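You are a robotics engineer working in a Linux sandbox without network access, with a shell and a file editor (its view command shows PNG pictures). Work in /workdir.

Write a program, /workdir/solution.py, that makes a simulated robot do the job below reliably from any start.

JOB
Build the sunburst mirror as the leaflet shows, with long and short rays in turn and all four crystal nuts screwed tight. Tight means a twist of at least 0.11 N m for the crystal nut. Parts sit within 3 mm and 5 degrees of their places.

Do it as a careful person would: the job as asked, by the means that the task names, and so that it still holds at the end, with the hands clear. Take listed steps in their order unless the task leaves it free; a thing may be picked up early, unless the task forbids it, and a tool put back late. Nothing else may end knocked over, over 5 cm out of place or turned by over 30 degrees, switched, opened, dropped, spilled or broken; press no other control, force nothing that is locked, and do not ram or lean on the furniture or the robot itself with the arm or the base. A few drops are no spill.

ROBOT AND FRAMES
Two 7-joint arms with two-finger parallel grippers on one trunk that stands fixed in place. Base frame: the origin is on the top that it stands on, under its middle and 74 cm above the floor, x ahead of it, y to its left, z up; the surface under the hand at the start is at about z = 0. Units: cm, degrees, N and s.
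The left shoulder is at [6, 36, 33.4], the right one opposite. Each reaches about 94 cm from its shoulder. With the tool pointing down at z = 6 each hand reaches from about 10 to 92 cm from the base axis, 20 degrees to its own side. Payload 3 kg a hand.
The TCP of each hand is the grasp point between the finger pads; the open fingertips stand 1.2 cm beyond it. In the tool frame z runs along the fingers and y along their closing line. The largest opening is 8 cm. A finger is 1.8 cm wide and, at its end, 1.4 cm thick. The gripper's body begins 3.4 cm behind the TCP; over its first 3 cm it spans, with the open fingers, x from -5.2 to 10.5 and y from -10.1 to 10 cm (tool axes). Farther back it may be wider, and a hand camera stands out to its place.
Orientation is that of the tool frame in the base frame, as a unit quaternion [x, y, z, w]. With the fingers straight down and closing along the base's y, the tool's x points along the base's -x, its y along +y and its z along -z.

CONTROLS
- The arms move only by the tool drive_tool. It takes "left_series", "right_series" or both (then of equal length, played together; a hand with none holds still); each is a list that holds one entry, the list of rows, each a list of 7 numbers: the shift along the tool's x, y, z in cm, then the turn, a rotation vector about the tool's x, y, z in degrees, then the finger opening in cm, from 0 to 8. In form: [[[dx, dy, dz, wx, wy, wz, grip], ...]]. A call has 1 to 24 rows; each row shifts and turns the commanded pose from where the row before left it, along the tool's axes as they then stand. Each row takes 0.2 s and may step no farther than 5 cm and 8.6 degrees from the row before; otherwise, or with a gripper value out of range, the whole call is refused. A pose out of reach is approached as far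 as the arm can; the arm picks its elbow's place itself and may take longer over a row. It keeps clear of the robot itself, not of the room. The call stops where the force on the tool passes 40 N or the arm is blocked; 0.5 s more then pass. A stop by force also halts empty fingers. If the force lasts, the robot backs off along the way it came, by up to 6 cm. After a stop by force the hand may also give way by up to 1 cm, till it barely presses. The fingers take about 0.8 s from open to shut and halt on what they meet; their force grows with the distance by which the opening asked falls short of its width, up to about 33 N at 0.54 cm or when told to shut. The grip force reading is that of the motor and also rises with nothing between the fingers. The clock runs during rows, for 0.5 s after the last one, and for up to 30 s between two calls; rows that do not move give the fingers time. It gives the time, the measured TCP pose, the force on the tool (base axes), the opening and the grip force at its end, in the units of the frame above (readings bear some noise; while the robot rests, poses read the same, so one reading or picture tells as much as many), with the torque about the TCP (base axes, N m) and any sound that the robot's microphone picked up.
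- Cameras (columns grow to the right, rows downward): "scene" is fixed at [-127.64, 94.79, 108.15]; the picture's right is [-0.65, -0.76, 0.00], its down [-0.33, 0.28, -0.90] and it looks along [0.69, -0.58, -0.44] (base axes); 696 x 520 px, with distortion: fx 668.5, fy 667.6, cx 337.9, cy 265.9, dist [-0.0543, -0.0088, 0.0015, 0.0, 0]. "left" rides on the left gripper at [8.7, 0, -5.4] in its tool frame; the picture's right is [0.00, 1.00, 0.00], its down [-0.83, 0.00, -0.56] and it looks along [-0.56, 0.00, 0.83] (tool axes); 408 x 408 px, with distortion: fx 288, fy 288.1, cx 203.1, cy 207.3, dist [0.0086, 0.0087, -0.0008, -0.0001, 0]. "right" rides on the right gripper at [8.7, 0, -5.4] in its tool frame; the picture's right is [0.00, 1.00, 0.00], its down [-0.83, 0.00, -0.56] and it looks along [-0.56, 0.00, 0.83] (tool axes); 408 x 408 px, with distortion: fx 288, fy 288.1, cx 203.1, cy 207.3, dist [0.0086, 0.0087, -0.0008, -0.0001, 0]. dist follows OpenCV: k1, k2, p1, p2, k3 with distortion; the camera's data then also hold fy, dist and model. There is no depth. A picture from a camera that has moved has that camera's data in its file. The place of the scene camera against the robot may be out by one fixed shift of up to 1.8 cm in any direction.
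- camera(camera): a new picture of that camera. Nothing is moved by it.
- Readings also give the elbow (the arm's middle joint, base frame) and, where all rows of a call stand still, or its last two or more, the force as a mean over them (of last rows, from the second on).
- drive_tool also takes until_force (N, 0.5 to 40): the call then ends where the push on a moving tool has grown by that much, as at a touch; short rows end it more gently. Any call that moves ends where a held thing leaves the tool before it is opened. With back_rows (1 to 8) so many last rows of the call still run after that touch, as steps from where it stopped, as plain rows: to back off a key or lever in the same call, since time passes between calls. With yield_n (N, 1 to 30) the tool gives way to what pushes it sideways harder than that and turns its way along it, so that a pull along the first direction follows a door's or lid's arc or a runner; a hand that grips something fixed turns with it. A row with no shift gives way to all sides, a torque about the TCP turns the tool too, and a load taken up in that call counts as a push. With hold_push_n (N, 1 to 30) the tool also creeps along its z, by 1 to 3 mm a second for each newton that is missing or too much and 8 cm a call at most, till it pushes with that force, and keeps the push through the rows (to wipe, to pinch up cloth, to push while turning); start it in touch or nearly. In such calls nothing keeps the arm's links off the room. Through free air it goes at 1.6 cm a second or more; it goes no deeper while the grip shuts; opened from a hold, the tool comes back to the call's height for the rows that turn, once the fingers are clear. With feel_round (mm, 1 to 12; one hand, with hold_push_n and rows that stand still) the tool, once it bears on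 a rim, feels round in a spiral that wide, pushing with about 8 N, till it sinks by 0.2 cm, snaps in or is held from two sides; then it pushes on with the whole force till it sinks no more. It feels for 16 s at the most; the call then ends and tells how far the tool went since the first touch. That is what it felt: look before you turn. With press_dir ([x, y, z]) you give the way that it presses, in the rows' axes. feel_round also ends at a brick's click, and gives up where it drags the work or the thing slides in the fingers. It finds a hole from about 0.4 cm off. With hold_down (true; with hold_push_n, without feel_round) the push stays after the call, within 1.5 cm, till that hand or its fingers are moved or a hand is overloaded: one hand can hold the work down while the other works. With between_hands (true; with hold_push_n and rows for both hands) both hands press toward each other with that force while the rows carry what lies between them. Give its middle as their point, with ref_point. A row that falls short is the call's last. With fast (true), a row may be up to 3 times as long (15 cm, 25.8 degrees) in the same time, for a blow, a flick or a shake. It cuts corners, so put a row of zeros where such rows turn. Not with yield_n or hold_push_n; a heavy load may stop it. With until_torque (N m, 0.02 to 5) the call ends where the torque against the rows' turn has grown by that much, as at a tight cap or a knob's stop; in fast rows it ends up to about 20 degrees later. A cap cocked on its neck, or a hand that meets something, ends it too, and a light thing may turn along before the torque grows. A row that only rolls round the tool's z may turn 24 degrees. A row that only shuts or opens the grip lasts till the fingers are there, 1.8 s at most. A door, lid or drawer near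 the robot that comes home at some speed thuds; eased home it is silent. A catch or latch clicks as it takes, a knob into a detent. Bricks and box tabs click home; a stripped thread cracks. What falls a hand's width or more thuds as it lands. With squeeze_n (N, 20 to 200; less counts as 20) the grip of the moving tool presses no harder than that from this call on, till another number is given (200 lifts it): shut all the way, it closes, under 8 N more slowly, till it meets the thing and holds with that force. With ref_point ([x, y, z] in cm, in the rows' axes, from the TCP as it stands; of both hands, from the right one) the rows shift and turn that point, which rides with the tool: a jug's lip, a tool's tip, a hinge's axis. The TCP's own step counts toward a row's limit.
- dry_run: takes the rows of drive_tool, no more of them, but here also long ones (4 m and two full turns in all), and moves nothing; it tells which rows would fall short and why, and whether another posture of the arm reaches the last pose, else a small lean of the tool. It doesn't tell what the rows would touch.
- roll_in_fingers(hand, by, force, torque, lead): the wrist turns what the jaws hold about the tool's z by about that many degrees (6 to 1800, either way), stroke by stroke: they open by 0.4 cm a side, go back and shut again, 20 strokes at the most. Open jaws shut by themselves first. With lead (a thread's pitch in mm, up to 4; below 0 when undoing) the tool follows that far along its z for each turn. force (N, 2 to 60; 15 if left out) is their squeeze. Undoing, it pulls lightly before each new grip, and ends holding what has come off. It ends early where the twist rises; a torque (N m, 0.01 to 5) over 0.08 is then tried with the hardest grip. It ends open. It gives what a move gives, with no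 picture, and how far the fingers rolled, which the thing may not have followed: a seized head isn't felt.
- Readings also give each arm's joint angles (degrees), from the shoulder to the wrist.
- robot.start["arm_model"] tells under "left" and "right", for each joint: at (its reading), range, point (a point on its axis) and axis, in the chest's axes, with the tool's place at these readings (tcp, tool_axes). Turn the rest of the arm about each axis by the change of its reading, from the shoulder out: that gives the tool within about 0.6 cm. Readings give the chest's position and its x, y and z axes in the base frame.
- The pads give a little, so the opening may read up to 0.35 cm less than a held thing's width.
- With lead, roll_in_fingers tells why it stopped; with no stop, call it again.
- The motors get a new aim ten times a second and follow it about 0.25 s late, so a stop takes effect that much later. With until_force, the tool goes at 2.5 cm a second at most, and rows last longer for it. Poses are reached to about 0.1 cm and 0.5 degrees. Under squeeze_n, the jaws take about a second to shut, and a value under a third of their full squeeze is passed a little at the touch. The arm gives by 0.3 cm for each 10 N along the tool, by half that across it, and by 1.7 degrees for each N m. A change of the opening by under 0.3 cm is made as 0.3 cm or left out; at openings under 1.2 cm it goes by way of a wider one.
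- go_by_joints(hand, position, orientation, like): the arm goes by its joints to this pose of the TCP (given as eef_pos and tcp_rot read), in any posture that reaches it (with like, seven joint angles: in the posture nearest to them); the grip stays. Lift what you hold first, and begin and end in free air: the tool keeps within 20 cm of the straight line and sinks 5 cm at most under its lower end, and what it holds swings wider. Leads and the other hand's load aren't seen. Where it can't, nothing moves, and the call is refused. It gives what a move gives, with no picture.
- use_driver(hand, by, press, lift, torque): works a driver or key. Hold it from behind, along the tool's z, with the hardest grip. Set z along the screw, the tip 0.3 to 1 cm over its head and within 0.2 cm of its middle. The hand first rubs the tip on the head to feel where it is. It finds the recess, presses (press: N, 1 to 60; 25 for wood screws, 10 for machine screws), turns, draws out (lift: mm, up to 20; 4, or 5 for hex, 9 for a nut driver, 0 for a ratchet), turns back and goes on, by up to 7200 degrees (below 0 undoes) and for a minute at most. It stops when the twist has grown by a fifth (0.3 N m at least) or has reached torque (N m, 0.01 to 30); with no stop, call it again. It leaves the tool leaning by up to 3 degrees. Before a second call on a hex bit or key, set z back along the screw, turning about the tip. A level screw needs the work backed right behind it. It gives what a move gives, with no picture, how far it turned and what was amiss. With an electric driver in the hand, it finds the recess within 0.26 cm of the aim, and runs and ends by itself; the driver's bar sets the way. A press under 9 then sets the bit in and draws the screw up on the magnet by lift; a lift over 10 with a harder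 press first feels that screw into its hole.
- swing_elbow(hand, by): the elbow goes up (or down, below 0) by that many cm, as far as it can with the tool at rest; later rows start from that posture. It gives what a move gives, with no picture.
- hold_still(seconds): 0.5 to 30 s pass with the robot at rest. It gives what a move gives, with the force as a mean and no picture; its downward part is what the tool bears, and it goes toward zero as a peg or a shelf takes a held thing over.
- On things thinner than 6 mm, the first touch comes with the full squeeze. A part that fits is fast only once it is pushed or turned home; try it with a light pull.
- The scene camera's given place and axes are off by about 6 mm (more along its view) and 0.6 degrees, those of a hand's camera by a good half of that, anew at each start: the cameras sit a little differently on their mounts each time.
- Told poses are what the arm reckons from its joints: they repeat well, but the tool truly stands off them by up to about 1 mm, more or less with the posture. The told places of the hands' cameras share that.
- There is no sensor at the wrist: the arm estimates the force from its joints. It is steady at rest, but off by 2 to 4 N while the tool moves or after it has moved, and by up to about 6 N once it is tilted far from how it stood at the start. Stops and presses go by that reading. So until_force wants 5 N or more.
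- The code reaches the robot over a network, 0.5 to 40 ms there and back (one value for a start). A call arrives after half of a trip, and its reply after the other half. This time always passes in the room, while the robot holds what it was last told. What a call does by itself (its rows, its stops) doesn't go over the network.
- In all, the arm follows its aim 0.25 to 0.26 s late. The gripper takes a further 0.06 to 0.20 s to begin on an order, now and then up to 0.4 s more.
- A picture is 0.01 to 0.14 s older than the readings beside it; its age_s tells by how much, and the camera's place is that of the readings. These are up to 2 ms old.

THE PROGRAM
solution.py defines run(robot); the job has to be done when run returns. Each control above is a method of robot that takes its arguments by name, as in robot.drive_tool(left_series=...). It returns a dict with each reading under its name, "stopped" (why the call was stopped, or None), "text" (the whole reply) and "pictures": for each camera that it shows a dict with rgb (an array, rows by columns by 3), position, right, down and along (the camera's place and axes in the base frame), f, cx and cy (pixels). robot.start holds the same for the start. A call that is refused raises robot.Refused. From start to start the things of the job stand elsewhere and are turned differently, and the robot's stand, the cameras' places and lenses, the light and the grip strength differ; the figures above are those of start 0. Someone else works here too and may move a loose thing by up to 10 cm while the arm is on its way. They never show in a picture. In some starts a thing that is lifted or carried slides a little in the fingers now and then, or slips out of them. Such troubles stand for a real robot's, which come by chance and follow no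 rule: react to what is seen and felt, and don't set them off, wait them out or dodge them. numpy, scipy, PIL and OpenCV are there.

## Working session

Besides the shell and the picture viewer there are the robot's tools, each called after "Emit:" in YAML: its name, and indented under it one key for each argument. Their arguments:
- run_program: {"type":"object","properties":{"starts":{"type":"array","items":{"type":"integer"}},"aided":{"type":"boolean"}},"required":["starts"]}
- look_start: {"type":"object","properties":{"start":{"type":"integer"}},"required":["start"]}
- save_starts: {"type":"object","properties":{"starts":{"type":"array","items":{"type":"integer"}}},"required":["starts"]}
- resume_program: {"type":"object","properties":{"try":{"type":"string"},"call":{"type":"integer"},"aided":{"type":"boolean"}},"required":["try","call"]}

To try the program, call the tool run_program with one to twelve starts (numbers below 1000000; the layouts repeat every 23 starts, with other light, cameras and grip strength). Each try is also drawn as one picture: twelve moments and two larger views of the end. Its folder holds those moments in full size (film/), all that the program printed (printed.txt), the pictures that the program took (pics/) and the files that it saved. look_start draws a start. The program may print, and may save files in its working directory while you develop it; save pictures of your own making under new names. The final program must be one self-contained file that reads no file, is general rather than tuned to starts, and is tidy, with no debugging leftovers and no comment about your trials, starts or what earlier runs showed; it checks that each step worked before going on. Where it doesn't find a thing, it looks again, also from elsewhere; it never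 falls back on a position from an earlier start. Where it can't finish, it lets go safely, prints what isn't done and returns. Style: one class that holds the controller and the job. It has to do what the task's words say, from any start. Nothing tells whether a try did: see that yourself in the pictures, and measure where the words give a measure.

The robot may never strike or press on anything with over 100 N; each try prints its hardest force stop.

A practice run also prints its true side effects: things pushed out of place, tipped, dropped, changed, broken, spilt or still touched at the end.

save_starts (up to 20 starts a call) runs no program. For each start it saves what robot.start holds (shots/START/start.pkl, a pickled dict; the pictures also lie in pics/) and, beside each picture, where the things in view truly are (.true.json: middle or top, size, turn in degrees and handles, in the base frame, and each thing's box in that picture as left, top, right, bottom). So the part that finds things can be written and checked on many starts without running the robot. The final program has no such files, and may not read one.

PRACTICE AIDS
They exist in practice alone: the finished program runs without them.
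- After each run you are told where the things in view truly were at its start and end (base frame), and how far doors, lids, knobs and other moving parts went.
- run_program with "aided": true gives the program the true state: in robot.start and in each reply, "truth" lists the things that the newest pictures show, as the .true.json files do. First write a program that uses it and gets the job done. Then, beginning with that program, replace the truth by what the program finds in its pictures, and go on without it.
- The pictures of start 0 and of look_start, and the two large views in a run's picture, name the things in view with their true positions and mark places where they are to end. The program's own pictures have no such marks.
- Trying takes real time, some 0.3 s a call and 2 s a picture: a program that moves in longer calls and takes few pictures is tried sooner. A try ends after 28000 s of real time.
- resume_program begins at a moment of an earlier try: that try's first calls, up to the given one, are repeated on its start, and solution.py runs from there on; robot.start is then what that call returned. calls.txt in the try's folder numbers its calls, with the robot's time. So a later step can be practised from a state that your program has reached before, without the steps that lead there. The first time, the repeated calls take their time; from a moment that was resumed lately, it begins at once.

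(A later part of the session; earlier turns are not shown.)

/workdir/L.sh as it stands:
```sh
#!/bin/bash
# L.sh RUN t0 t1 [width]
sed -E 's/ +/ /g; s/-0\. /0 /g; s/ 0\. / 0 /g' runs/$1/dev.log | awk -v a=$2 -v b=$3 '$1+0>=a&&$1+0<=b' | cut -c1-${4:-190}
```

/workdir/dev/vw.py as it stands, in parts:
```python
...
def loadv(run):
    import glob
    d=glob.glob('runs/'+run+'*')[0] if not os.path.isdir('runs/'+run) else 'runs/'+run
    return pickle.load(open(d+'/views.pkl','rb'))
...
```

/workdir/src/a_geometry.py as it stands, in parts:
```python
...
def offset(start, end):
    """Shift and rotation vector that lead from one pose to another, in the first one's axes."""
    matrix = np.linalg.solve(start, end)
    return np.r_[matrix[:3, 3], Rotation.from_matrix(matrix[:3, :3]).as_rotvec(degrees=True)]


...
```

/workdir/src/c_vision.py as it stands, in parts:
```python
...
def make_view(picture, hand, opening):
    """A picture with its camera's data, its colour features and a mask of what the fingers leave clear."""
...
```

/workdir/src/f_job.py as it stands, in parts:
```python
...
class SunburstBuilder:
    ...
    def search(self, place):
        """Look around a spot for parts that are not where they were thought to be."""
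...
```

```bash
cd /workdir && ./L.sh 016_start25 195 262 150 | grep -v -E 'measure_held v|look v'; ./L.sh 016_start25 755 800 200 | grep -v -E 'measure_held v' | tail -42
```

```text
 195.3 .132 drive 14 (40.81,-1.44,6.92 y-165.3 t0.0) w8.00 F [-0.7, -1.1, 0.5] T 0.03 q [ 27 40 136 -122] 
 195.3 fit disc q1.00 n314 d [-0.02 -0.1 0 0 0 -0.69] (40.91,-1.36,-0.00 y139.8 t0.0) [ 0 0 -0.21 0.31 0.02 0 ]
 195.3 fit disc q0.99 n609 d [ 0.06 0.11 0 0 0 -0.12] (40.80,-1.40,-0.00 y139.6 t0.0) [ 0.06 -0.25 -0.3 -0.01 0.03 -0.08]
 195.3 fit disc q0.96 n843 d [-0.11 -0.06 0 0 0. 0.39] (40.92,-1.42,-0.00 y140.0 t0.0) [ 0.21 -0.1 -0.23 0.2 -0.32 -0.59]
 195.3 fit disc q0.96 n1130 d [ 0 -0.03 0 0. 0 -0.88] (40.93,-1.40,0.00 y139.2 t0.0) [ 0.33 -0.08 -0.23 0.19 -0.67 0.14]
 195.3 fit disc q0.94 n1375 d [ 0 0. 0 0 0 -0.42] (40.93,-1.40,0.00 y138.7 t0.0) [ 0.37 -0.08 -0.22 0.2 -0.8 0.54]
 195.3 CHECKPOINT placed 133
 195.3 add long ray
 195.3 pick long ray(29.99,17.84,0.00 y66.0 t0.0)
 197.6 .134 swing (40.85,-1.45,6.96 y-165.3 t0.2) w8.00 F [-0.3, 0.9, -1.9] T 0.01 q [ 20 14 138 -141] | right hand out of reach, approached as far as
 202.0 .135 drive 19 (31.20,20.66,7.50 y65.8 t0.1) w2.39 F [0.6, -1.4, -0.4] T 0.05 q [ 34 -9 111 -6] 
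 202.0 recognise long ray(29.99,17.84,0.00 y66.0 t0.0)
 202.0 fit long ray q0.99 n75 d [-0.01 0 0 0 0 0.03] (29.95,17.92,0.00 y65.3 t0.0) 
 202.0 fit long ray q1.00 n75 d [-0.07 0 0 0 0 0.02] (29.95,17.92,0.00 y65.3 t0.0) 
 202.0 <recognise True cpu0
 203.2 .137 drive 2 (31.16,20.70,3.68 y65.3 t0.1) w2.39 F [0.3, 0.2, -0.8] T 0.15 q [ 39 -8 110 -6] 
 205.1 .138 drive 7 (31.19,20.65,1.49 y65.3 t0.1) w2.39 F [0.1, 0.8, 0.7] T 0.07 q [ 42 -7 109 -6] 
 206.2 .139 drive 2 (31.21,20.63,1.47 y65.4 t0.3) w1.34 F [1.1, 0.3, -0.4] T 0.06 q [ 42 -7 109 -6] 
 207.4 .140 drive 3 (31.22,20.71,3.73 y65.5 t0.3) w1.34 F [0.2, 1.2, -1.4] T 0.03 q [ 39 -7 110 -6] 
 207.4 put_in
 209.8 .141 drive 9 (51.07,1.97,3.91 y18.4 t0.4) w1.34 F [-1.1, 1.7, 0.1] T 0.13 q [ 37 -18 117 7] 
 209.8 line_up (-3.90,-6.75,0.59 y-120.0 t0.0) 1.8100000000000005 0.4
 209.8 fit long ray q0.95 n44 d [ 0.03 0.12 0.01 -0.04 0.08 -0.89] (48.22,1.14,2.41 y17.5 t0.3) 
 209.8 fit disc q0.43 n123 d [ 0.17 -0.1 0.03 -0.03 -0.01 -1.06] (40.86,-1.21,0.03 y137.7 t0.0) 
 209.8 <line_up False cpu0
 209.8 park
 212.9 .143 drive 9 (31.29,20.65,3.71 y66.2 t0.1) w1.34 F [1.0, -0.7, -1.1] T 0.12 q [ 39 -7 110 -6] 
 212.9 fit long ray q0.93 n44 d [ 0 -0.03 0 0.01 0.02 -0.07] (30.01,17.97,2.22 y65.2 t0.1) 
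 213.9 .145 drive 2 (31.14,20.60,2.54 y66.2 t0.3) w1.34 F [0.3, -0.3, -0.2] T 0.09 q [ 40 -7 110 -6] 
 215.6 .146 drive 6 (31.21,20.74,1.50 y65.7 t0.1) w1.34 F [0.0, -0.2, 0.7] T 0.15 q [ 42 -7 109 -6] 
 216.8 .147 drive 2 (31.21,20.73,1.49 y65.7 t0.1) w2.44 F [0.0, -0.2, 0.6] T 0.16 q [ 42 -7 109 -6] 
 218.1 .148 drive 4 (31.19,20.66,6.46 y65.7 t0.2) w2.44 F [-1.1, 0.5, -2.3] T -0.06 q [ 36 -7 111 -5] 
 218.1 find_disc
 220.5 .149 drive 9 (44.50,2.18,22.07 y44.8 t24.8) w2.44 F [-0.7, 2.0, -0.5] T 0.06 q [ 22 -18 105 -4] 
 220.5 fit disc q0.95 n339 d [ 0 0. -0.01 -0.01 0.04 -0.02] (40.96,-1.38,-0.01 y139.0 t0.0) 
 220.5 pick long ray(29.92,17.98,0.00 y65.1 t0.0)
 223.1 .151 drive 8 (31.19,20.69,7.46 y65.2 t0.5) w2.44 F [-0.1, -0.7, -0.2] T 0.03 q [ 35 -9 111 -5] 
 223.1 recognise long ray(29.92,17.98,0.00 y65.1 t0.0)
 223.1 fit long ray q0.97 n75 d [ 0.03 0 0 0 0. -0.08] (29.88,18.02,0.00 y64.6 t0.0) 
 223.1 fit long ray q0.99 n75 d [-0.08 0 0 0 0. 0.02] (29.88,18.02,-0.00 y64.6 t0.0) 
 223.1 <recognise True cpu0
 224.1 .153 drive 2 (31.14,20.84,3.68 y64.7 t0.2) w2.44 F [0.4, -0.4, -0.3] T 0.15 q [ 39 -8 110 -5] 
 226.1 .154 drive 7 (31.28,20.74,1.48 y64.6 t0.4) w2.44 F [0.0, 1.1, 0.0] T 0.22 q [ 42 -7 109 -5] 
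 227.4 .155 drive 2 (31.25,20.75,1.47 y64.6 t0.5) w1.34 F [0.4, 1.4, 0.0] T 0.05 q [ 42 -7 109 -6] 
 228.6 .156 drive 3 (31.09,20.78,3.73 y64.7 t0.1) w1.34 F [0.8, 0.5, -3.0] T 0.09 q [ 39 -8 110 -4] 
 228.6 put_in
 231.0 .157 drive 9 (51.31,2.09,3.88 y19.1 t0.2) w1.34 F [-1.0, 2.1, -1.5] T 0.13 q [ 37 -18 116 7] 
 231.0 line_up (-3.90,-6.75,0.59 y-120.0 t0.0) 1.8100000000000005 0.4
 231.0 fit long ray q0.98 n42 d [ 0.01 0.13 0 -0.09 -0.27 -0.24] (48.37,1.20,2.42 y18.9 t0.4) 
 231.0 fit disc q0.98 n122 d [ 0.26 -0.15 0.01 0.05 0 -0.37] (40.86,-1.10,0.01 y138.6 t0.1) 
 232.2 .159 drive 3 (48.83,1.53,3.55 y18.6 t0.5) w1.34 F [1.5, 1.4, -0.5] T 0.11 q [ 35 -17 120 7] 
 232.2 line_up (-2.65,-4.59,0.59 y-120.0 t0.0) 1.45 0.12
 232.2 fit long ray q0.91 n44 d [ 0.04 -0.03 -0.01 0.03 0.4 -0.78] (45.92,0.66,2.10 y17.6 t0.6) 
 232.2 fit disc q1.00 n121 d [-0.08 0.05 0.04 0.03 0.03 0.12] (40.88,-1.19,0.04 y138.8 t0.0) 
 233.2 .161 drive 2 (48.78,1.47,3.50 y19.7 t0.3) w1.34 F [-0.4, 0.7, -1.6] T 0.08 q [ 35 -17 121 6] 
 233.2 fit long ray q0.86 n44 d [-0.01 0.02 0 -0.01 0.44 -0.02] (45.89,0.57,2.01 y18.7 t0.3) 
 233.2 fit disc q0.99 n123 d [ 0 -0.01 0.01 0.04 0.03 0.01] (40.89,-1.19,0.01 y138.8 t0.0) 
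 233.2 sink (-2.65,-4.59,0.59 y-120.0 t0.0)
 235.9 .163 drive 10 (48.76,1.47,2.11 y20.0 t0.6) w1.34 F [-0.3, 1.4, 1.8] T 0.11 q [ 37 -16 120 6] 
 235.9 fit long ray q0.91 n35 d [-0.01 0.03 0.01 0 -0.01 0.36] (45.89,0.54,0.60 y19.1 t0.0) 
 235.9 <sink True cpu0
 237.1 .165 drive 2 (48.79,1.46,2.01 y20.0 t0.6) w2.44 F [-0.5, 1.2, 0.2] T 0.1 q [ 37 -16 120 6] 
 238.4 .166 drive 4 (48.75,1.40,7.11 y20.0 t0.6) w2.44 F [0.4, 0.5, -2.5] T -0.03 q [ 30 -19 123 8] 
 238.4 check_seated long ray(45.89,0.57,2.01 y18.7 t0.3)
 238.4 fit disc q0.99 n145 d [ 0 0.02 0 0.04 0.02 0 ] (40.87,-1.20,0.00 y138.8 t0.0) 
 238.4 fit long ray q1.00 n64 d [-0.04 0 0 0 0. 0.31] (45.86,0.50,0.59 y19.1 t0.0) 
 238.4 <check_seated True cpu0
 238.4 <put_in True cpu0
 238.4 add long ray
 238.4 pick long ray(38.02,19.55,0.00 y8.0 t0.0)
 240.5 .168 drive 6 (41.00,20.03,7.46 y8.0 t0.1) w2.44 F [-0.6, -0.9, -0.4] T 0.02 q [ 42 -19 100 38] 
 240.5 recognise long ray(38.02,19.55,0.00 y8.0 t0.0)
 240.5 fit long ray q1.00 n75 d [-0.03 0 0 0 0 0.07] (38.01,19.66,0.00 y7.1 t0.0) 
 240.5 fit long ray q1.00 n75 d [ 0 0 0 0 0 0.02] (38.01,19.66,-0.00 y7.1 t0.0) 
 240.5 <recognise True cpu0
 241.5 .170 drive 2 (41.13,20.06,3.68 y7.0 t0.3) w2.44 F [0.0, 0.1, 0.2] T 0.05 q [ 46 -18 99 38] 
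 243.5 .171 drive 7 (40.97,20.00,1.46 y7.0 t0.5) w2.44 F [0.1, -0.5, 0.6] T 0.11 q [ 49 -17 98 38] 
 244.6 .172 drive 2 (40.97,20.00,1.47 y7.0 t0.4) w1.34 F [0.1, -0.5, 1.0] T 0.1 q [ 49 -17 98 38] 
 245.8 .173 drive 3 (41.12,20.05,3.70 y7.6 t0.2) w1.34 F [-0.8, 1.4, -1.5] T 0.1 q [ 46 -19 99 37] 
 245.8 put_in
 248.6 .174 drive 11 (48.84,-8.32,3.93 y-41.4 t0.3) w1.34 F [0.7, 1.6, -1.0] T 0.11 q [ 31 -29 132 49] 
 248.6 line_up (-7.80,0.00,0.59 y180.0 t0.0) 1.8100000000000005 0.4
 248.6 fit long ray q0.97 n38 d [ 0.08 0.14 0 -0.05 -0.26 0.08] (46.76,-6.30,2.48 y-41.3 t0.5) 
 248.6 fit disc q0.35 n105 d [-0.1 0.04 0.01 0 0.01 0.38] (40.92,-1.29,0.01 y139.1 t0.0) 
 248.6 <line_up False cpu0
 248.6 park
 254.9 .176 drive 24 (33.72,20.69,3.66 y64.0 t0.5) w1.34 F [-0.3, 0.1, -1.1] T -0.01 q [ 41 -8 107 -7] 
 255.8 .177 drive 2 (34.09,21.55,3.67 y64.1 t0.5) w1.34 F [-0.8, 0.0, -0.1] T -0.07 q [ 42 -9 104 -7] 
 255.8 fit long ray q1.00 n38 d [0 -0.02 -0.01 0 -0.3 -0.4 ] (32.70,18.98,2.25 y63.8 t0.3) 
 256.8 .179 drive 2 (34.09,21.52,2.43 y64.0 t0.5) w1.34 F [0.2, 0.9, -0.6] T 0.04 q [ 43 -9 104 -8] 
 258.5 .180 drive 6 (34.07,21.57,1.47 y64.5 t0.3) w1.34 F [-0.1, 0.9, 2.1] T 0.02 q [ 45 -9 104 -8] 
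 259.7 .181 drive 2 (34.04,21.49,1.36 y64.5 t0.6) w2.44 F [0.9, 0.9, -0.4] T -0.01 q [ 45 -9 104 -7] 
 261.0 .182 drive 4 (34.06,21.56,6.41 y64.6 t0.5) w2.44 F [0.5, 0.9, -1.8] T -0.02 q [ 39 -10 105 -6] 
 261.0 find_disc
 776.8 line_up (-4.59,-2.65,0.59 y-150.0 t0.0) 1.45 0.12
 776.8 look v146
 776.8 fit short ray q0.86 n44 d [ 0 0.01 0 -0.01 -0.05 -0.26] (45.53,-3.92,2.11 y-12.2 t0.2) 
 776.8 fit disc q0.97 n75 d [-0.05 0.04 0.01 0.03 0.01 0.12] (40.33,-2.88,0.01 y138.3 t0.0) 
 776.8 sink (-4.59,-2.65,0.59 y-150.0 t0.0)
 778.9 .567 drive 11 (48.46,-4.60,2.68 y-11.4 t0.8) w1.34 F [0.1, 0.0, 0.1] T 0.06 q [ 31 -12 129 35] stopped in row 7 (right hand): the force on the tool changed by as much as was asked; the commande
 778.9 <sink False cpu0
 779.8 .568 drive 2 (48.36,-4.63,3.58 y-10.9 t0.6) w1.34 F [0.4, 0.6, -1.5] T 0.12 q [ 30 -12 130 35] 
 779.8 line_up (-4.59,-2.65,0.59 y-150.0 t0.0) 1.45 0.12
 779.8 look v147
 779.8 fit short ray q1.00 n44 d [-0.04 -0.02 0 0 -0.11 0 ] (45.42,-3.94,2.06 y-11.6 t0.1) 
 779.8 fit disc q1.00 n77 d [ 0.02 0.02 -0.01 0.04 0 0.03] (40.30,-2.88,-0.01 y138.3 t0.0) 
 779.8 sink (-4.59,-2.65,0.59 y-150.0 t0.0)
 782.6 .570 drive 11 (48.50,-4.69,2.16 y-10.9 t0.7) w1.34 F [-0.4, 0.2, 1.5] T 0.11 q [ 32 -11 129 34] stopped in row 11 (right hand): the force on the tool changed by as much as was asked; the comman
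 782.6 look v148
 782.6 fit short ray q0.92 n38 d [ 0.14 -0.03 0.01 0 -0.03 0 ] (45.62,-4.01,0.59 y-11.7 t0.0) 
 782.6 <sink True cpu0
 783.8 .572 drive 2 (48.50,-4.69,2.16 y-10.9 t0.7) w2.44 F [-0.3, 0.2, 1.3] T 0.12 q [ 32 -11 129 34] 
 784.9 .573 drive 3 (48.50,-4.66,7.16 y-10.9 t0.7) w2.44 F [-0.7, 0.4, -1.2] T 0.08 q [ 24 -14 131 37] 
 784.9 check_seated short ray(45.42,-3.94,2.06 y-11.6 t0.1)
 784.9 look v149
 784.9 fit disc q0.98 n111 d [ 0.02 0.01 0 0.04 -0.01 -0.02] (40.28,-2.87,0.00 y138.3 t0.0) 
 784.9 fit short ray q0.99 n69 d [ 0.04 -0.04 0 0. 0 -0.66] (45.50,-3.99,0.59 y-12.3 t0.0) 
 784.9 <check_seated True cpu0
 784.9 <put_in True cpu0
 784.9 add short ray
 784.9 pick short ray(41.00,-53.75,0.00 y-90.2 t0.0)
 790.1 .575 drive 19 (39.60,-58.04,7.85 y-90.5 t17.8) w2.44 F [-0.5, 0.9, -0.2] T 0.15 q [ -19 -122 157 40] 
 790.1 recognise short ray(41.00,-53.75,0.00 y-90.2 t0.0)
 790.1 look v150
 790.1 fit short ray q0.92 n75 d [-0.07 0 0 0 0 0.04] (41.25,-53.62,-0.00 y-91.6 t0.0) 
 790.1 fit short ray q0.93 n75 d [-0.09 0 0 0 0 0 ] (41.25,-53.62,-0.00 y-91.6 t0.0) 
 790.1 <recognise True cpu0
 791.1 .577 drive 2 (40.72,-57.11,4.31 y-91.2 t17.6) w2.44 F [-0.9, -0.7, -0.9] T 0.08 q [ -25 -136 155 44] 
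 793.1 .578 drive 7 (41.11,-56.74,2.24 y-91.7 t17.5) w2.44 F [0.8, -0.1, 1.0] T 0.11 q [ -29 -141 154 45] 
 794.4 .579 drive 2 (41.14,-56.71,2.15 y-91.7 t17.5) w1.36 F [0.2, -0.4, 0.7] T 0.11 q [ -29 -142 154 45] 
 795.6 .580 drive 3 (40.62,-57.12,4.42 y-91.7 t17.6) w1.36 F [0.6, 0.1, -3.9] T 0.04 q [ -25 -135 155 45] 
 795.6 put_in
 795.6 rise
 798.3 .581 drive 10 (38.42,-55.73,33.03 y-31.3 t20.0) w1.35 F [0.7, 2.0, -1.3] T 0.02 q [ 30 -126 133 -19] 
 798.3 Traceback (most recent call last):
 798.3 CHECKPOINT end 581
```

```bash
cd /workdir && export OMP_NUM_THREADS=1 OPENBLAS_NUM_THREADS=1 && cat > /tmp/a.py <<'E'
__name__='x'
exec(open('dev/vw.py').read())
V=loadv('016_start25');print(V[20]['pic'].keys())
M=[np.linalg.solve(d['hand'],make_view(d['pic'],d['hand'],8).told) for d in V[2:60]]
D=np.array([offset(M[3],m) for m in M]);print(abs(D).max(0),D.std(0));print([round(d['pic'].get('age_s',-1),2) for d in V[2:40]])
E
python /tmp/a.py; grep -n -E 'calibrate_close' runs/016_start25/dev.log; ./L.sh 016_start25 50 195.3 140 | awk '/calibrate_close/{f=1} /CHECKP/{f=0} f' ; ./L.sh 016_start43 570 625 150 | grep -v -E 'measure_held v'| head -60
```

```text
dict_keys(['position', 'right', 'down', 'along', 'f', 'cx', 'cy', 'fy', 'dist', 'model', 'age_s', 'rgb'])
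[0.05 0.05 0.05 0.18 0.11 0.16] [0.02 0.02 0.02 0.05 0.05 0.05]
[0.05, 0.05, 0.02, 0.03, 0.04, 0.04, 0.03, 0.05, 0.04, 0.03, 0.04, 0.03, 0.02, 0.04, 0.05, 0.03, 0.05, 0.02, 0.02, 0.04, 0.05, 0.04, 0.03, 0.04, 0.05, 0.04, 0.04, 0.04, 0.05, 0.04, 0.03, 0.02, 0.04, 0.04, 0.04, 0.04, 0.02, 0.02]
46:  64.2 calibrate_close
177: 181.6 calibrate_close
 64.2 calibrate_close
 67.2 .44 drive 12 (35.57,-34.62,18.04 y2.8 t28.1) w8.00 F [0.4, 0.3, 0.8] T 0.01 q [-14 32 154 -6] 
 67.2 look v13
 70.3 .46 drive 12 (30.67,-46.10,8.98 y-67.5 t24.2) w8.00 F [0.3, 0.6, 0.6] T 0.09 q [ -4 16 166 16] 
 70.3 look v14
 73.1 .48 drive 11 (28.79,-34.93,5.99 y2.7 t23.9) w8.00 F [-0.3, -0.2, -0.2] T 0.02 q [ 0 29 170 0] 
 73.1 look v15
 76.0 .50 drive 11 (29.68,-23.67,9.01 y72.6 t23.9) w8.00 F [-0.2, -0.9, -1.5] T 0.01 q [ -6 49 167 -23] 
 76.0 look v16
 76.0 fit disc q1.00 n314 d [ 0.2 -0.02 0 0 0 -0.24] (26.18,-34.92,-0.00 y58.9 t0.0) [-0.04 -0.01 -0.24 0.33 0.08 0 ]
 76.0 fit disc q0.99 n501 d [-0.06 0.09 0 0 0 -0.12] (26.07,-34.92,-0.00 y58.8 t0.0) [-0.06 -0.13 -0.24 0.31 0.13 0.02]
 76.0 fit disc q0.99 n756 d [-0.01 0.06 0 0 0. 1.29] (26.02,-34.90,-0.00 y60.0 t0.0) [ 0.08 -0.17 -0.27 0.3 0.26 -1.34]
 76.0 fit disc q0.99 n949 d [ 0.01 -0.09 0 0 0 -0.79] (26.10,-34.93,-0.00 y59.3 t0.0) [ 0.15 -0.1 -0.25 0.31 -0.12 -0.6 ]
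 181.6 calibrate_close
 183.1 .124 drive 3 (47.59,5.37,18.03 y44.9 t28.0) w8.00 F [-0.3, 0.4, -0.5] T 0.12 q [34 13 91 4] 
 183.1 look v29
 185.8 .126 drive 10 (40.76,-1.37,9.00 y-25.3 t0.0) w8.00 F [0.5, 2.3, 0.2] T 0.03 q [ 17 2 139 71] 
 185.8 look v30
 188.8 .128 drive 12 (40.98,-1.46,6.05 y44.8 t0.3) w8.00 F [1.2, 0.9, 0.7] T 0.01 q [ 22 13 138 10] 
 188.8 look v31
 191.9 .130 drive 12 (40.81,-1.41,8.98 y114.9 t0.1) w8.00 F [0.0, 0.4, -2.5] T 0.07 q [ 20 29 138 -54] 
 191.9 look v32
 195.3 .132 drive 14 (40.81,-1.44,6.92 y-165.3 t0.0) w8.00 F [-0.7, -1.1, 0.5] T 0.03 q [ 27 40 136 -122] 
 195.3 look v33
 195.3 fit disc q1.00 n314 d [-0.02 -0.1 0 0 0 -0.69] (40.91,-1.36,-0.00 y139.8 t0.0) [ 0 0 -0.21 0.31 0.02 0 ]
 195.3 fit disc q0.99 n609 d [ 0.06 0.11 0 0 0 -0.12] (40.80,-1.40,-0.00 y139.6 t0.0) [ 0.06 -0.25 -0.3 -0.01 0.03 -0.08]
 195.3 fit disc q0.96 n843 d [-0.11 -0.06 0 0 0. 0.39] (40.92,-1.42,-0.00 y140.0 t0.0) [ 0.21 -0.1 -0.23 0.2 -0.32 -0.59]
 195.3 fit disc q0.96 n1130 d [ 0 -0.03 0 0. 0 -0.88] (40.93,-1.40,0.00 y139.2 t0.0) [ 0.33 -0.08 -0.23 0.19 -0.67 0.14]
 195.3 fit disc q0.94 n1375 d [ 0 0. 0 0 0 -0.42] (40.93,-1.40,0.00 y138.7 t0.0) [ 0.37 -0.08 -0.22 0.2 -0.8 0.54]
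 572.4 .391 drive 15 (36.26,60.36,4.30 y-146.1 t11.8) w1.32 F [-1.6, 0.2, 0.9] T 0.04 q [ 33 56 145 -148] 
 572.4 line_up (-6.75,3.90,0.59 y150.0 t0.0) 1.8100000000000005 0.4
 572.4 look v108
 572.4 fit short ray q0.93 n42 d [ 0.13 -0.02 -0.01 0.01 -0.1 0.08] (38.68,62.00,2.65 y-146.0 t0.2) 
 572.4 fit disc q0.92 n66 d [-0.02 -0.03 0.02 0 -0.02 -0.06] (45.09,66.45,0.02 y64.0 t0.0) 
 574.3 .393 drive 3 (38.19,61.86,3.74 y-146.1 t11.7) w1.32 F [0.6, -0.8, 1.3] T 0.09 q [ 36 54 141 -148] 
 574.3 line_up (-4.59,2.65,0.59 y150.0 t0.0) 1.45 0.12
 574.3 look v109
 574.3 fit short ray q0.93 n42 d [-0.02 -0.04 0 0. -0.03 -0.06] (40.60,63.56,2.10 y-146.1 t0.4) 
 574.3 fit disc q1.00 n77 d [0.01 0.04 0.02 0.01 0.01 0.16] (45.06,66.48,0.02 y64.2 t0.0) 
 574.3 sink (-4.59,2.65,0.59 y150.0 t0.0)
 576.2 .395 drive 11 (38.21,61.85,3.08 y-146.2 t11.8) w1.32 F [-1.8, 0.6, 0.7] T 0.05 q [ 37 52 140 -148] stopped in row 6 (left hand): the force on t
 576.2 <sink False cpu0
 577.1 .396 drive 2 (38.30,61.79,3.72 y-145.8 t11.8) w1.32 F [-1.0, 0.6, -0.6] T -0.01 q [ 36 54 140 -148] 
 577.1 line_up (-4.59,2.65,0.59 y150.0 t0.0) 1.45 0.12
 577.1 look v110
 577.1 fit short ray q0.90 n42 d [ 0.04 0.01 0 -0.03 0.26 -0.15] (40.67,63.46,2.08 y-145.9 t0.3) 
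 577.1 fit disc q0.97 n74 d [-0.02 0.01 0.03 0.01 0.01 0.04] (45.04,66.47,0.03 y64.2 t0.0) 
 577.1 sink (-4.59,2.65,0.59 y150.0 t0.0)
 578.9 .398 drive 10 (38.30,61.79,3.14 y-145.7 t12.4) w1.32 F [-0.5, 0.4, -1.1] T 0.1 q [ 37 52 140 -148] stopped in row 6 (left hand): the force on t
 578.9 <sink False cpu0
 579.8 .399 drive 2 (38.31,61.88,3.68 y-145.7 t12.4) w1.32 F [-0.8, 0.5, 0.0] T 0.0 q [ 36 54 140 -149] 
 579.8 line_up (-4.59,2.65,0.59 y150.0 t0.0) 1.45 0.12
 579.8 look v111
 579.8 fit short ray q0.93 n40 d [ 0.03 0 0.01 -0.06 0.36 -0.03] (40.64,63.53,2.02 y-145.9 t0.1) 
 579.8 fit disc q0.96 n77 d [-0.01 0 0.04 0.01 0.01 0.05] (45.04,66.46,0.04 y64.2 t0.0) 
 579.8 sink (-4.59,2.65,0.59 y150.0 t0.0)
 581.6 .401 drive 10 (38.29,61.80,3.12 y-145.4 t12.1) w1.32 F [-1.2, 0.0, 3.0] T 0.06 q [ 37 52 140 -148] stopped in row 6 (left hand): the force on t
 581.6 <sink False cpu0
 582.5 .402 drive 2 (38.39,61.83,4.09 y-145.4 t12.6) w1.32 F [0.3, -0.3, -1.7] T -0.14 q [ 36 54 140 -149] 
 583.6 .403 drive 3 (36.21,60.47,4.13 y-145.8 t12.6) w1.32 F [1.1, 0.8, 0.4] T -0.14 q [ 33 55 145 -149] 
 583.6 park
 585.0 .404 swing (36.23,60.45,4.12 y-145.8 t12.6) w1.32 F [1.0, -0.2, 0.3] T -0.07 q [ 20 29 148 -167] | left hand out of reach, approached as far as
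 589.7 .405 drive 18 (38.67,45.33,3.90 y-9.1 t12.8) w1.32 F [-1.3, 1.1, -0.4] T -0.03 q [ 25 52 165 -72] 
 589.7 look v112
 589.7 fit short ray q1.00 n41 d [-0.05 0.06 -0.01 -0.05 0.66 0.09] (35.81,45.80,2.21 y-9.2 t0.4) 
 590.7 .407 drive 2 (38.78,45.39,2.73 y-8.8 t13.2) w1.32 F [-0.6, -0.1, -0.2] T 0.04 q [ 30 50 164 -72] 
 592.5 .408 drive 6 (38.72,45.24,1.71 y-9.3 t13.1) w1.32 F [-0.9, 0.0, -0.5] T 0.0 q [ 33 48 164 -72] stopped in row 6 (left hand): the force on the t
 593.6 .409 drive 2 (38.73,45.24,1.71 y-9.3 t13.1) w2.40 F [-0.8, 0.4, 0.1] T 0.03 q [ 33 48 164 -72] 
 594.9 .410 drive 4 (38.75,45.23,6.65 y-9.3 t13.1) w2.40 F [-2.2, 1.2, 0.3] T -0.13 q [ 15 59 168 -68] 
 594.9 pick short ray(35.88,45.78,0.00 y-9.1 t0.0)
 596.6 .411 swing (38.76,45.25,6.72 y-9.3 t13.1) w2.40 F [-2.7, 1.2, -0.7] T 0.03 q [ 12 47 171 -42] | left hand out of reach, approached as far as th
 597.9 .412 drive 3 (38.86,45.33,7.50 y-9.3 t0.1) w2.40 F [-0.8, -0.4, -0.8] T 0.09 q [ 4 6 166 -24] 
 597.9 recognise short ray(35.88,45.78,0.00 y-9.1 t0.0)
 597.9 look v113
 597.9 fit short ray q0.93 n75 d [ 0.02 0 0 0 0. -0.02] (35.72,45.72,0.00 y-9.0 t0.0) 
 597.9 fit short ray q0.92 n75 d [ 0.04 0 0 0 0. -0.03] (35.72,45.72,-0.00 y-9.0 t0.0) 
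 597.9 <recognise True cpu0
 598.9 .414 drive 2 (38.70,45.25,3.74 y-8.8 t0.1) w2.40 F [0.0, 0.6, -0.3] T 0.13 q [ 13 1 164 -19] 
 600.8 .415 drive 7 (38.80,45.21,1.48 y-8.8 t0.1) w2.40 F [-1.1, 0.2, 2.2] T 0.25 q [ 18 -1 163 -18] 
 601.9 .416 drive 2 (38.79,45.22,1.48 y-9.3 t0.1) w1.32 F [-0.3, -0.9, 0.3] T 0.24 q [ 18 -1 163 -19] 
 603.8 .417 drive 3 (38.77,45.20,3.67 y-8.9 t0.4) w1.32 F [-1.0, 0.8, -1.9] T -0.13 q [ 13 3 164 -19] 
 603.8 put_in
 608.0 .418 drive 18 (36.05,60.36,3.88 y-145.3 t0.1) w1.32 F [-1.5, -0.7, 0.5] T 0.05 q [ 19 26 154 -152] 
 608.0 line_up (-6.75,3.90,0.59 y150.0 t0.0) 1.8100000000000005 0.4
 608.0 look v114
 608.0 fit short ray q0.82 n44 d [ 0.16 -0.02 0 -0.04 -0.4 -0.05] (38.47,62.06,2.41 y-145.4 t0.3) 
 608.0 fit disc q0.99 n83 d [ 0.02 0.02 0.02 -0.02 -0.03 -0.08] (45.03,66.49,0.02 y64.2 t0.0) 
 609.2 .420 drive 3 (38.15,61.74,3.56 y-145.9 t0.6) w1.32 F [-1.6, -1.4, -1.7] T 0.12 q [ 22 26 149 -153] 
 609.2 line_up (-4.59,2.65,0.59 y150.0 t0.0) 1.45 0.12
```

```bash
cd /workdir && export OMP_NUM_THREADS=1 OPENBLAS_NUM_THREADS=1 && cat > sinks.py <<'E'
import sys,re,glob
for r in sys.argv[1:]:
    L=[re.sub(' +',' ',l.strip()) for l in open(f'runs/{r}/dev.log')];out=[];v=None;k=None
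    for i,l in enumerate(L):
        if ' look v' in l: v=l.split()[-1]
        if ' add ' in l: k=l.split()[2][0]
        if re.match(r'[\d.]+ sink ',l):
            v0=v;m=re.search(r'\(([-\d.]+),([-\d.]+),([-\d.]+) y([-\d.]+) t([-\d.]+)',L[i+1])
            res=next(x for x in L[i:] if '<sink' in x)
            out.append(k if 'True' in res else '[%s %s z%s t%d]'%(k,v0,m[3],float(m[5])))
    print(r,''.join(out))
E
python sinks.py $(cd runs; ls -d 016* ) | cut -c1-400; python dev/vw.py 016_start43 110 115; ./L.sh 016_start43 609 640 150 | grep -v -E 'measure_held v'| head -36
```

```text
016_start24 llllllssssssmbnnnn
016_start25 lllllls[s v146 z2.68 t0]s
016_start27 llllllsssss[s v97 z2.97 t0]smbnnnn
016_start29 llllllssssssmbnnnn
016_start30 llllllssssssmbn
016_start31 llllllssssssmbn
016_start35 [l v43 z2.66 t0]l[l v49 z3.15 t0][l v50 z3.19 t1][l v51 z3.20 t1]lllllssssssmbn
016_start38 llllllssssssm
016_start39 
016_start40 lllll
016_start43 llllllsssss[s v109 z3.08 t11][s v110 z3.14 t12][s v111 z3.12 t12][s v116 z3.29 t0]smbn
016_start44 [l v41 z2.47 t1][l v42 z2.46 t1]lll[l v60 z3.23 t32][l v61 z3.40 t32][l v62 z3.35 t33]lllsss[s v114 z2.99 t12][s v115 z3.00 t12][s v116 z2.95 t12][s v120 z2.78 t0][s v122 z2.76 t0][s v123 z2.80 t0][s v127 z2.76 t0][s v128 z2.76 t0][s v129 z2.76 t0][s v133 z2.66 t0][s v134 z2.67 t0][s v135 z2.68 t0][s v139 z2.70 t0][s v140 z3.22 t0][s v141 z2.69 t0]s[s v154 z2.97 t0]ssmbn
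 609.2 .420 drive 3 (38.15,61.74,3.56 y-145.9 t0.6) w1.32 F [-1.6, -1.4, -1.7] T 0.12 q [ 22 26 149 -153] 
 609.2 line_up (-4.59,2.65,0.59 y150.0 t0.0) 1.45 0.12
 609.2 look v115
 609.2 fit short ray q1.00 n44 d [ 0 -0.03 0.02 -0.08 -0.15 0.15] (40.58,63.44,2.13 y-145.8 t0.1) 
 609.2 fit disc q1.00 n90 d [ 0.01 -0.05 0.05 -0.01 -0.02 -0.09] (45.07,66.48,0.05 y64.1 t0.0) 
 610.2 .422 drive 2 (38.29,61.79,3.56 y-146.4 t0.5) w1.32 F [-2.0, -0.3, -0.8] T 0.07 q [ 22 27 149 -154] 
 610.2 look v116
 610.2 fit short ray q0.98 n44 d [-0.05 0.01 0.01 -0.08 0.12 0.23] (40.78,63.49,2.13 y-146.1 t0.1) 
 610.2 fit disc q0.96 n90 d [-0.03 0.02 0.02 -0.01 -0.03 0.02] (45.04,66.46,0.02 y64.1 t0.0) 
 610.2 sink (-4.59,2.65,0.59 y150.0 t0.0)
 611.5 .424 drive 11 (38.32,61.83,3.29 y-146.4 t0.6) w1.32 F [-0.2, 0.9, 1.3] T 0.17 q [ 23 26 149 -153] stopped in row 4 (left hand): the force on th
 611.5 <sink False cpu0
 612.4 .425 drive 2 (38.12,61.76,3.45 y-145.9 t0.5) w1.32 F [0.8, 1.0, 0.0] T -0.03 q [ 22 26 149 -153] 
 612.4 line_up (-4.59,2.65,0.59 y150.0 t0.0) 1.45 0.12
 612.4 look v117
 612.4 fit short ray q0.98 n44 d [-0.01 -0.01 0.01 -0.08 0.09 0.08] (40.59,63.49,2.02 y-145.5 t0.1) 
 612.4 fit disc q1.00 n91 d [ 0.02 -0.01 0.01 -0.01 -0.02 -0.03] (45.06,66.47,0.01 y64.1 t0.0) 
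 612.4 sink (-4.59,2.65,0.59 y150.0 t0.0)
 615.0 .427 drive 10 (38.18,61.81,2.08 y-146.4 t0.5) w1.32 F [-0.7, -0.6, 1.1] T 0.16 q [ 25 23 148 -151] stopped in row 10 (left hand): the force on 
 615.0 look v118
 615.0 fit short ray q0.94 n35 d [ 0.02 -0.02 0.01 0 -0.03 -0.26] (40.65,63.50,0.61 y-146.2 t0.0) 
 615.0 <sink True cpu0
 616.1 .429 drive 2 (38.18,61.81,2.07 y-146.4 t0.5) w2.40 F [-0.8, -0.4, 0.9] T 0.16 q [ 25 23 148 -151] 
 617.2 .430 drive 3 (38.19,61.82,7.13 y-146.4 t0.5) w2.40 F [-0.4, 0.2, -1.0] T -0.04 q [ 16 37 152 -162] 
 617.2 check_seated short ray(40.59,63.49,2.02 y-145.5 t0.1)
 617.2 look v119
 617.2 fit disc q0.99 n98 d [-0.01 0 0.01 -0.01 -0.03 0.05] (45.05,66.46,0.01 y64.1 t0.0) 
 617.2 fit short ray q1.00 n63 d [-0.05 -0.01 0 0 0.03 -0.2 ] (40.70,63.52,0.60 y-146.1 t0.1) 
 617.2 <check_seated True cpu0
 617.2 <put_in True cpu1
 617.2 CHECKPOINT short 431
 617.2 add mirror
 617.2 pick mirror(48.28,-12.25,0.00 y3.4 t0.0)
 618.6 .432 swing (38.18,61.79,7.03 y-146.4 t0.5) w2.40 F [-0.7, -0.6, -1.4] T 0.09 q [ 13 21 153 -174] | left hand out of reach, approached as far as
 623.6 .433 drive 22 (44.53,-10.36,7.81 y-116.8 t0.2) w1.40 F [-1.5, -0.2, 0.4] T 0.08 q [ 36 30 114 -48] 
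 623.6 recognise mirror(48.28,-12.25,0.00 y3.4 t0.0)
```

View /workdir/v/a.png

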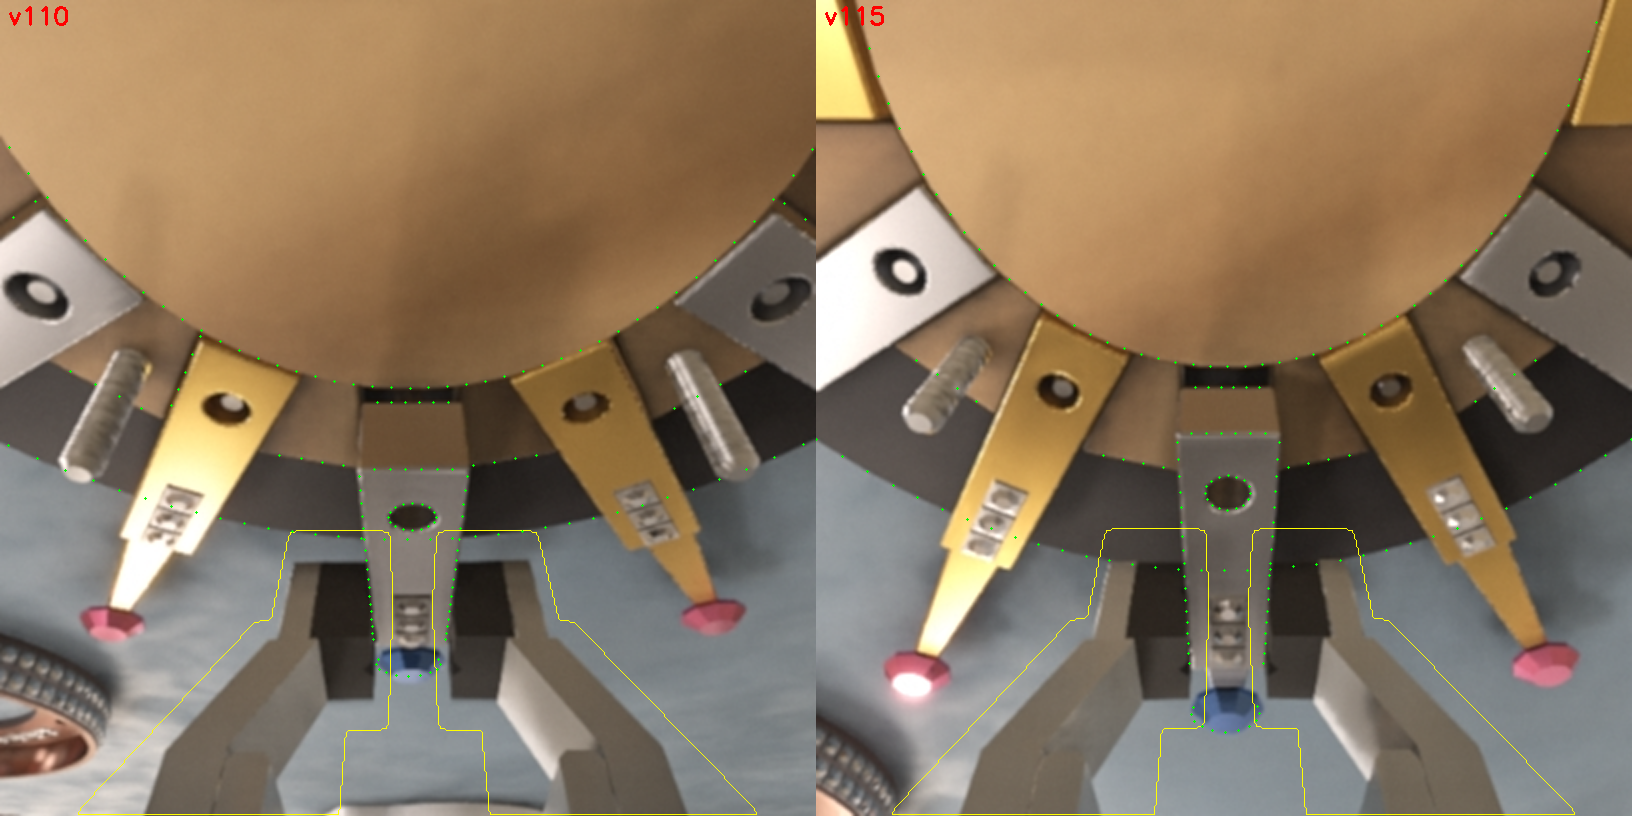

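```bash
cd /workdir && export OMP_NUM_THREADS=1 OPENBLAS_NUM_THREADS=1 && python dev/vw.py 016_start44 122 134; sed -E 's/ +/ /g' runs/016_start44/dev.log | awk '/look v120$/{f=1} /look v124$/{f=0} f' | grep -v 'measure_held v' | cut -c1-150;  sed -E 's/ +/ /g' runs/016_start44/dev.log | awk '/look v141$/{f=1} /look v150$/{f=0} f' | grep -v -E 'measure_held v|look v' | tail -22| cut -c1-150
```

```text
 666.3 look v120
 666.3 fit short ray q0.98 n44 d [-0.04 -0.02 0. 0.01 0. -0.1 ] (43.88,-4.14,2.08 y42.3 t0.2) 
 666.3 fit disc q0.95 n77 d [-0.01 -0.03 0.02 0. 0.01 -0.19] (39.93,-7.77,0.02 y12.1 t0.0) 
 666.3 sink (4.59,2.65,0.59 y30.0 t0.0)
 668.6 .436 drive 11 (46.16,-2.15,2.78 y42.8 t0.3) w1.30 F [0.1, -0.6, 1.9] T -0.02 q [ 33 -9 124 77] stopped in row 9 (left hand): the force on the t
 668.6 <sink False cpu0
 669.5 .437 drive 2 (46.01,-2.19,3.49 y42.3 t0.9) w1.30 F [0.5, -0.7, 0.4] T -0.14 q [ 32 -8 125 76] 
 669.5 line_up (4.59,2.65,0.59 y30.0 t0.0) 1.45 0.12
 669.5 look v121
 669.5 fit short ray q0.98 n44 d [ 0.02 0.02 0.01 -0. -0.1 -0.04] (43.76,-4.20,2.01 y41.8 t0.2) 
 669.5 fit disc q0.93 n71 d [ 0.03 0.03 0.03 0. -0. 0.04] (39.95,-7.74,0.03 y12.2 t0.0) 
 670.6 .439 drive 2 (46.07,-2.12,3.58 y42.8 t0.9) w1.30 F [0.8, -0.7, 0.3] T -0.07 q [ 32 -9 125 77] 
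 670.6 look v122
 670.6 fit short ray q0.98 n44 d [ 0.02 -0. 0. 0.02 0.02 0.01] (43.85,-4.14,2.11 y42.3 t0.1) 
 670.6 fit disc q0.94 n77 d [ 0.01 0.02 0.02 0.01 0. -0.02] (39.95,-7.72,0.02 y12.2 t0.0) 
 670.6 sink (4.59,2.65,0.59 y30.0 t0.0)
 672.9 .441 drive 11 (46.14,-2.14,2.76 y43.0 t0.6) w1.30 F [0.9, -0.7, 0.6] T -0.14 q [ 33 -9 124 77] stopped in row 8 (left hand): the force on the t
 672.9 <sink False cpu0
 673.8 .442 drive 2 (46.10,-2.14,3.55 y42.5 t0.9) w1.30 F [1.3, -0.9, 0.7] T 0.03 q [ 32 -8 125 76] 
 673.8 line_up (4.59,2.65,0.59 y30.0 t0.0) 1.45 0.12
 673.8 look v123
 673.8 fit short ray q0.98 n44 d [-0.03 -0. -0. 0. 0.09 0.13] (43.85,-4.17,2.07 y42.1 t0.2) 
 673.8 fit disc q0.94 n77 d [-0.01 -0.01 0.01 0. 0. 0.03] (39.95,-7.73,0.01 y12.2 t0.0) 
 673.8 sink (4.59,2.65,0.59 y30.0 t0.0)
 675.8 .444 drive 11 (46.09,-2.15,2.80 y42.5 t0.9) w1.30 F [0.3, -1.4, 0.7] T 0.09 q [ 33 -8 124 76] stopped in row 7 (left hand): the force on the to
 675.8 <sink False cpu0
 676.7 .445 drive 2 (46.10,-2.11,3.88 y42.5 t0.9) w1.30 F [0.6, 0.3, -0.8] T -0.12 q [ 31 -8 125 76] 
 677.9 .446 drive 3 (47.98,-0.46,3.90 y42.5 t0.5) w1.30 F [0.7, -0.3, -0.5] T -0.02 q [ 32 -9 124 74] 
 677.9 park
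 683.6 .447 drive 23 (61.05,-3.90,3.73 y-85.5 t0.8) w1.30 F [-0.2, -0.9, 0.2] T -0.11 q [ 48 14 94 -40] 
 818.5 .548 drive 4 (35.33,14.82,7.15 y-10.9 t0.2) w2.38 F [-0.2, -1.1, -0.1] T -0.14 q [ 8 28 162 36] 
 818.5 pick short ray(32.10,15.44,0.00 y-11.0 t0.0)
 819.6 .549 drive 2 (35.08,14.83,7.56 y-11.0 t0.4) w2.38 F [0.8, 0.0, -0.5] T -0.18 q [ 6 30 163 35] 
 819.6 recognise short ray(32.10,15.44,0.00 y-11.0 t0.0)
 819.6 fit short ray q0.97 n75 d [ 0.1 -0. -0. -0. 0. 0.04] (32.15,15.56,0.00 y-11.3 t0.0) 
 819.6 fit short ray q0.97 n75 d [ 0.09 -0. -0. -0. 0. 0.02] (32.15,15.56,-0.00 y-11.3 t0.0) 
 819.6 <recognise True cpu0
 820.6 .551 drive 2 (35.09,15.02,3.65 y-11.5 t0.3) w2.38 F [0.8, -0.9, 0.7] T 0.05 q [ 16 15 159 48] 
 822.6 .552 drive 7 (35.20,14.96,1.55 y-11.5 t0.3) w2.38 F [0.6, -1.6, -0.1] T -0.1 q [ 20 6 157 54] 
 823.9 .553 drive 2 (35.20,14.96,1.56 y-11.5 t0.3) w1.30 F [0.6, -1.5, 0.0] T -0.08 q [ 20 6 157 54] 
 825.1 .554 drive 3 (35.12,14.96,3.68 y-11.1 t0.2) w1.30 F [0.8, -1.4, -0.7] T -0.05 q [ 16 13 159 50] 
 825.1 put_in
 827.3 .555 drive 8 (47.92,-0.39,3.94 y42.1 t0.1) w1.30 F [0.8, -1.0, 0.7] T -0.08 q [ 32 11 124 93] 
 827.3 line_up (6.75,3.90,0.59 y30.0 t0.0) 1.8100000000000005 0.4
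 827.3 fit short ray q0.98 n44 d [ 0.08 0.05 0.01 -0.02 -0.59 -0.31] (45.64,-2.39,2.40 y41.8 t0.6) 
 827.3 fit disc q0.94 n79 d [ 0.08 -0.05 0.03 0.01 0.01 0.16] (39.93,-7.71,0.03 y12.3 t0.0) 
 828.5 .557 drive 3 (46.18,-2.09,3.58 y42.6 t0.9) w1.30 F [0.9, -1.7, 0.8] T -0.12 q [ 32 12 125 95] 
 828.5 line_up (4.59,2.65,0.59 y30.0 t0.0) 1.45 0.12
 828.5 fit short ray q1.00 n44 d [-0.01 -0.02 -0.01 -0.06 0.06 -0.08] (43.91,-4.15,2.08 y42.2 t0.4) 
 828.5 fit disc q0.99 n76 d [ 0.03 -0.02 0.01 0.01 0. -0.04] (39.97,-7.73,0.01 y12.2 t0.0) 
 828.5 sink (4.59,2.65,0.59 y30.0 t0.0)
 831.4 .559 drive 11 (46.12,-2.18,2.19 y42.6 t0.6) w1.30 F [0.6, 0.1, 2.1] T 0.05 q [ 34 11 124 96] 
```

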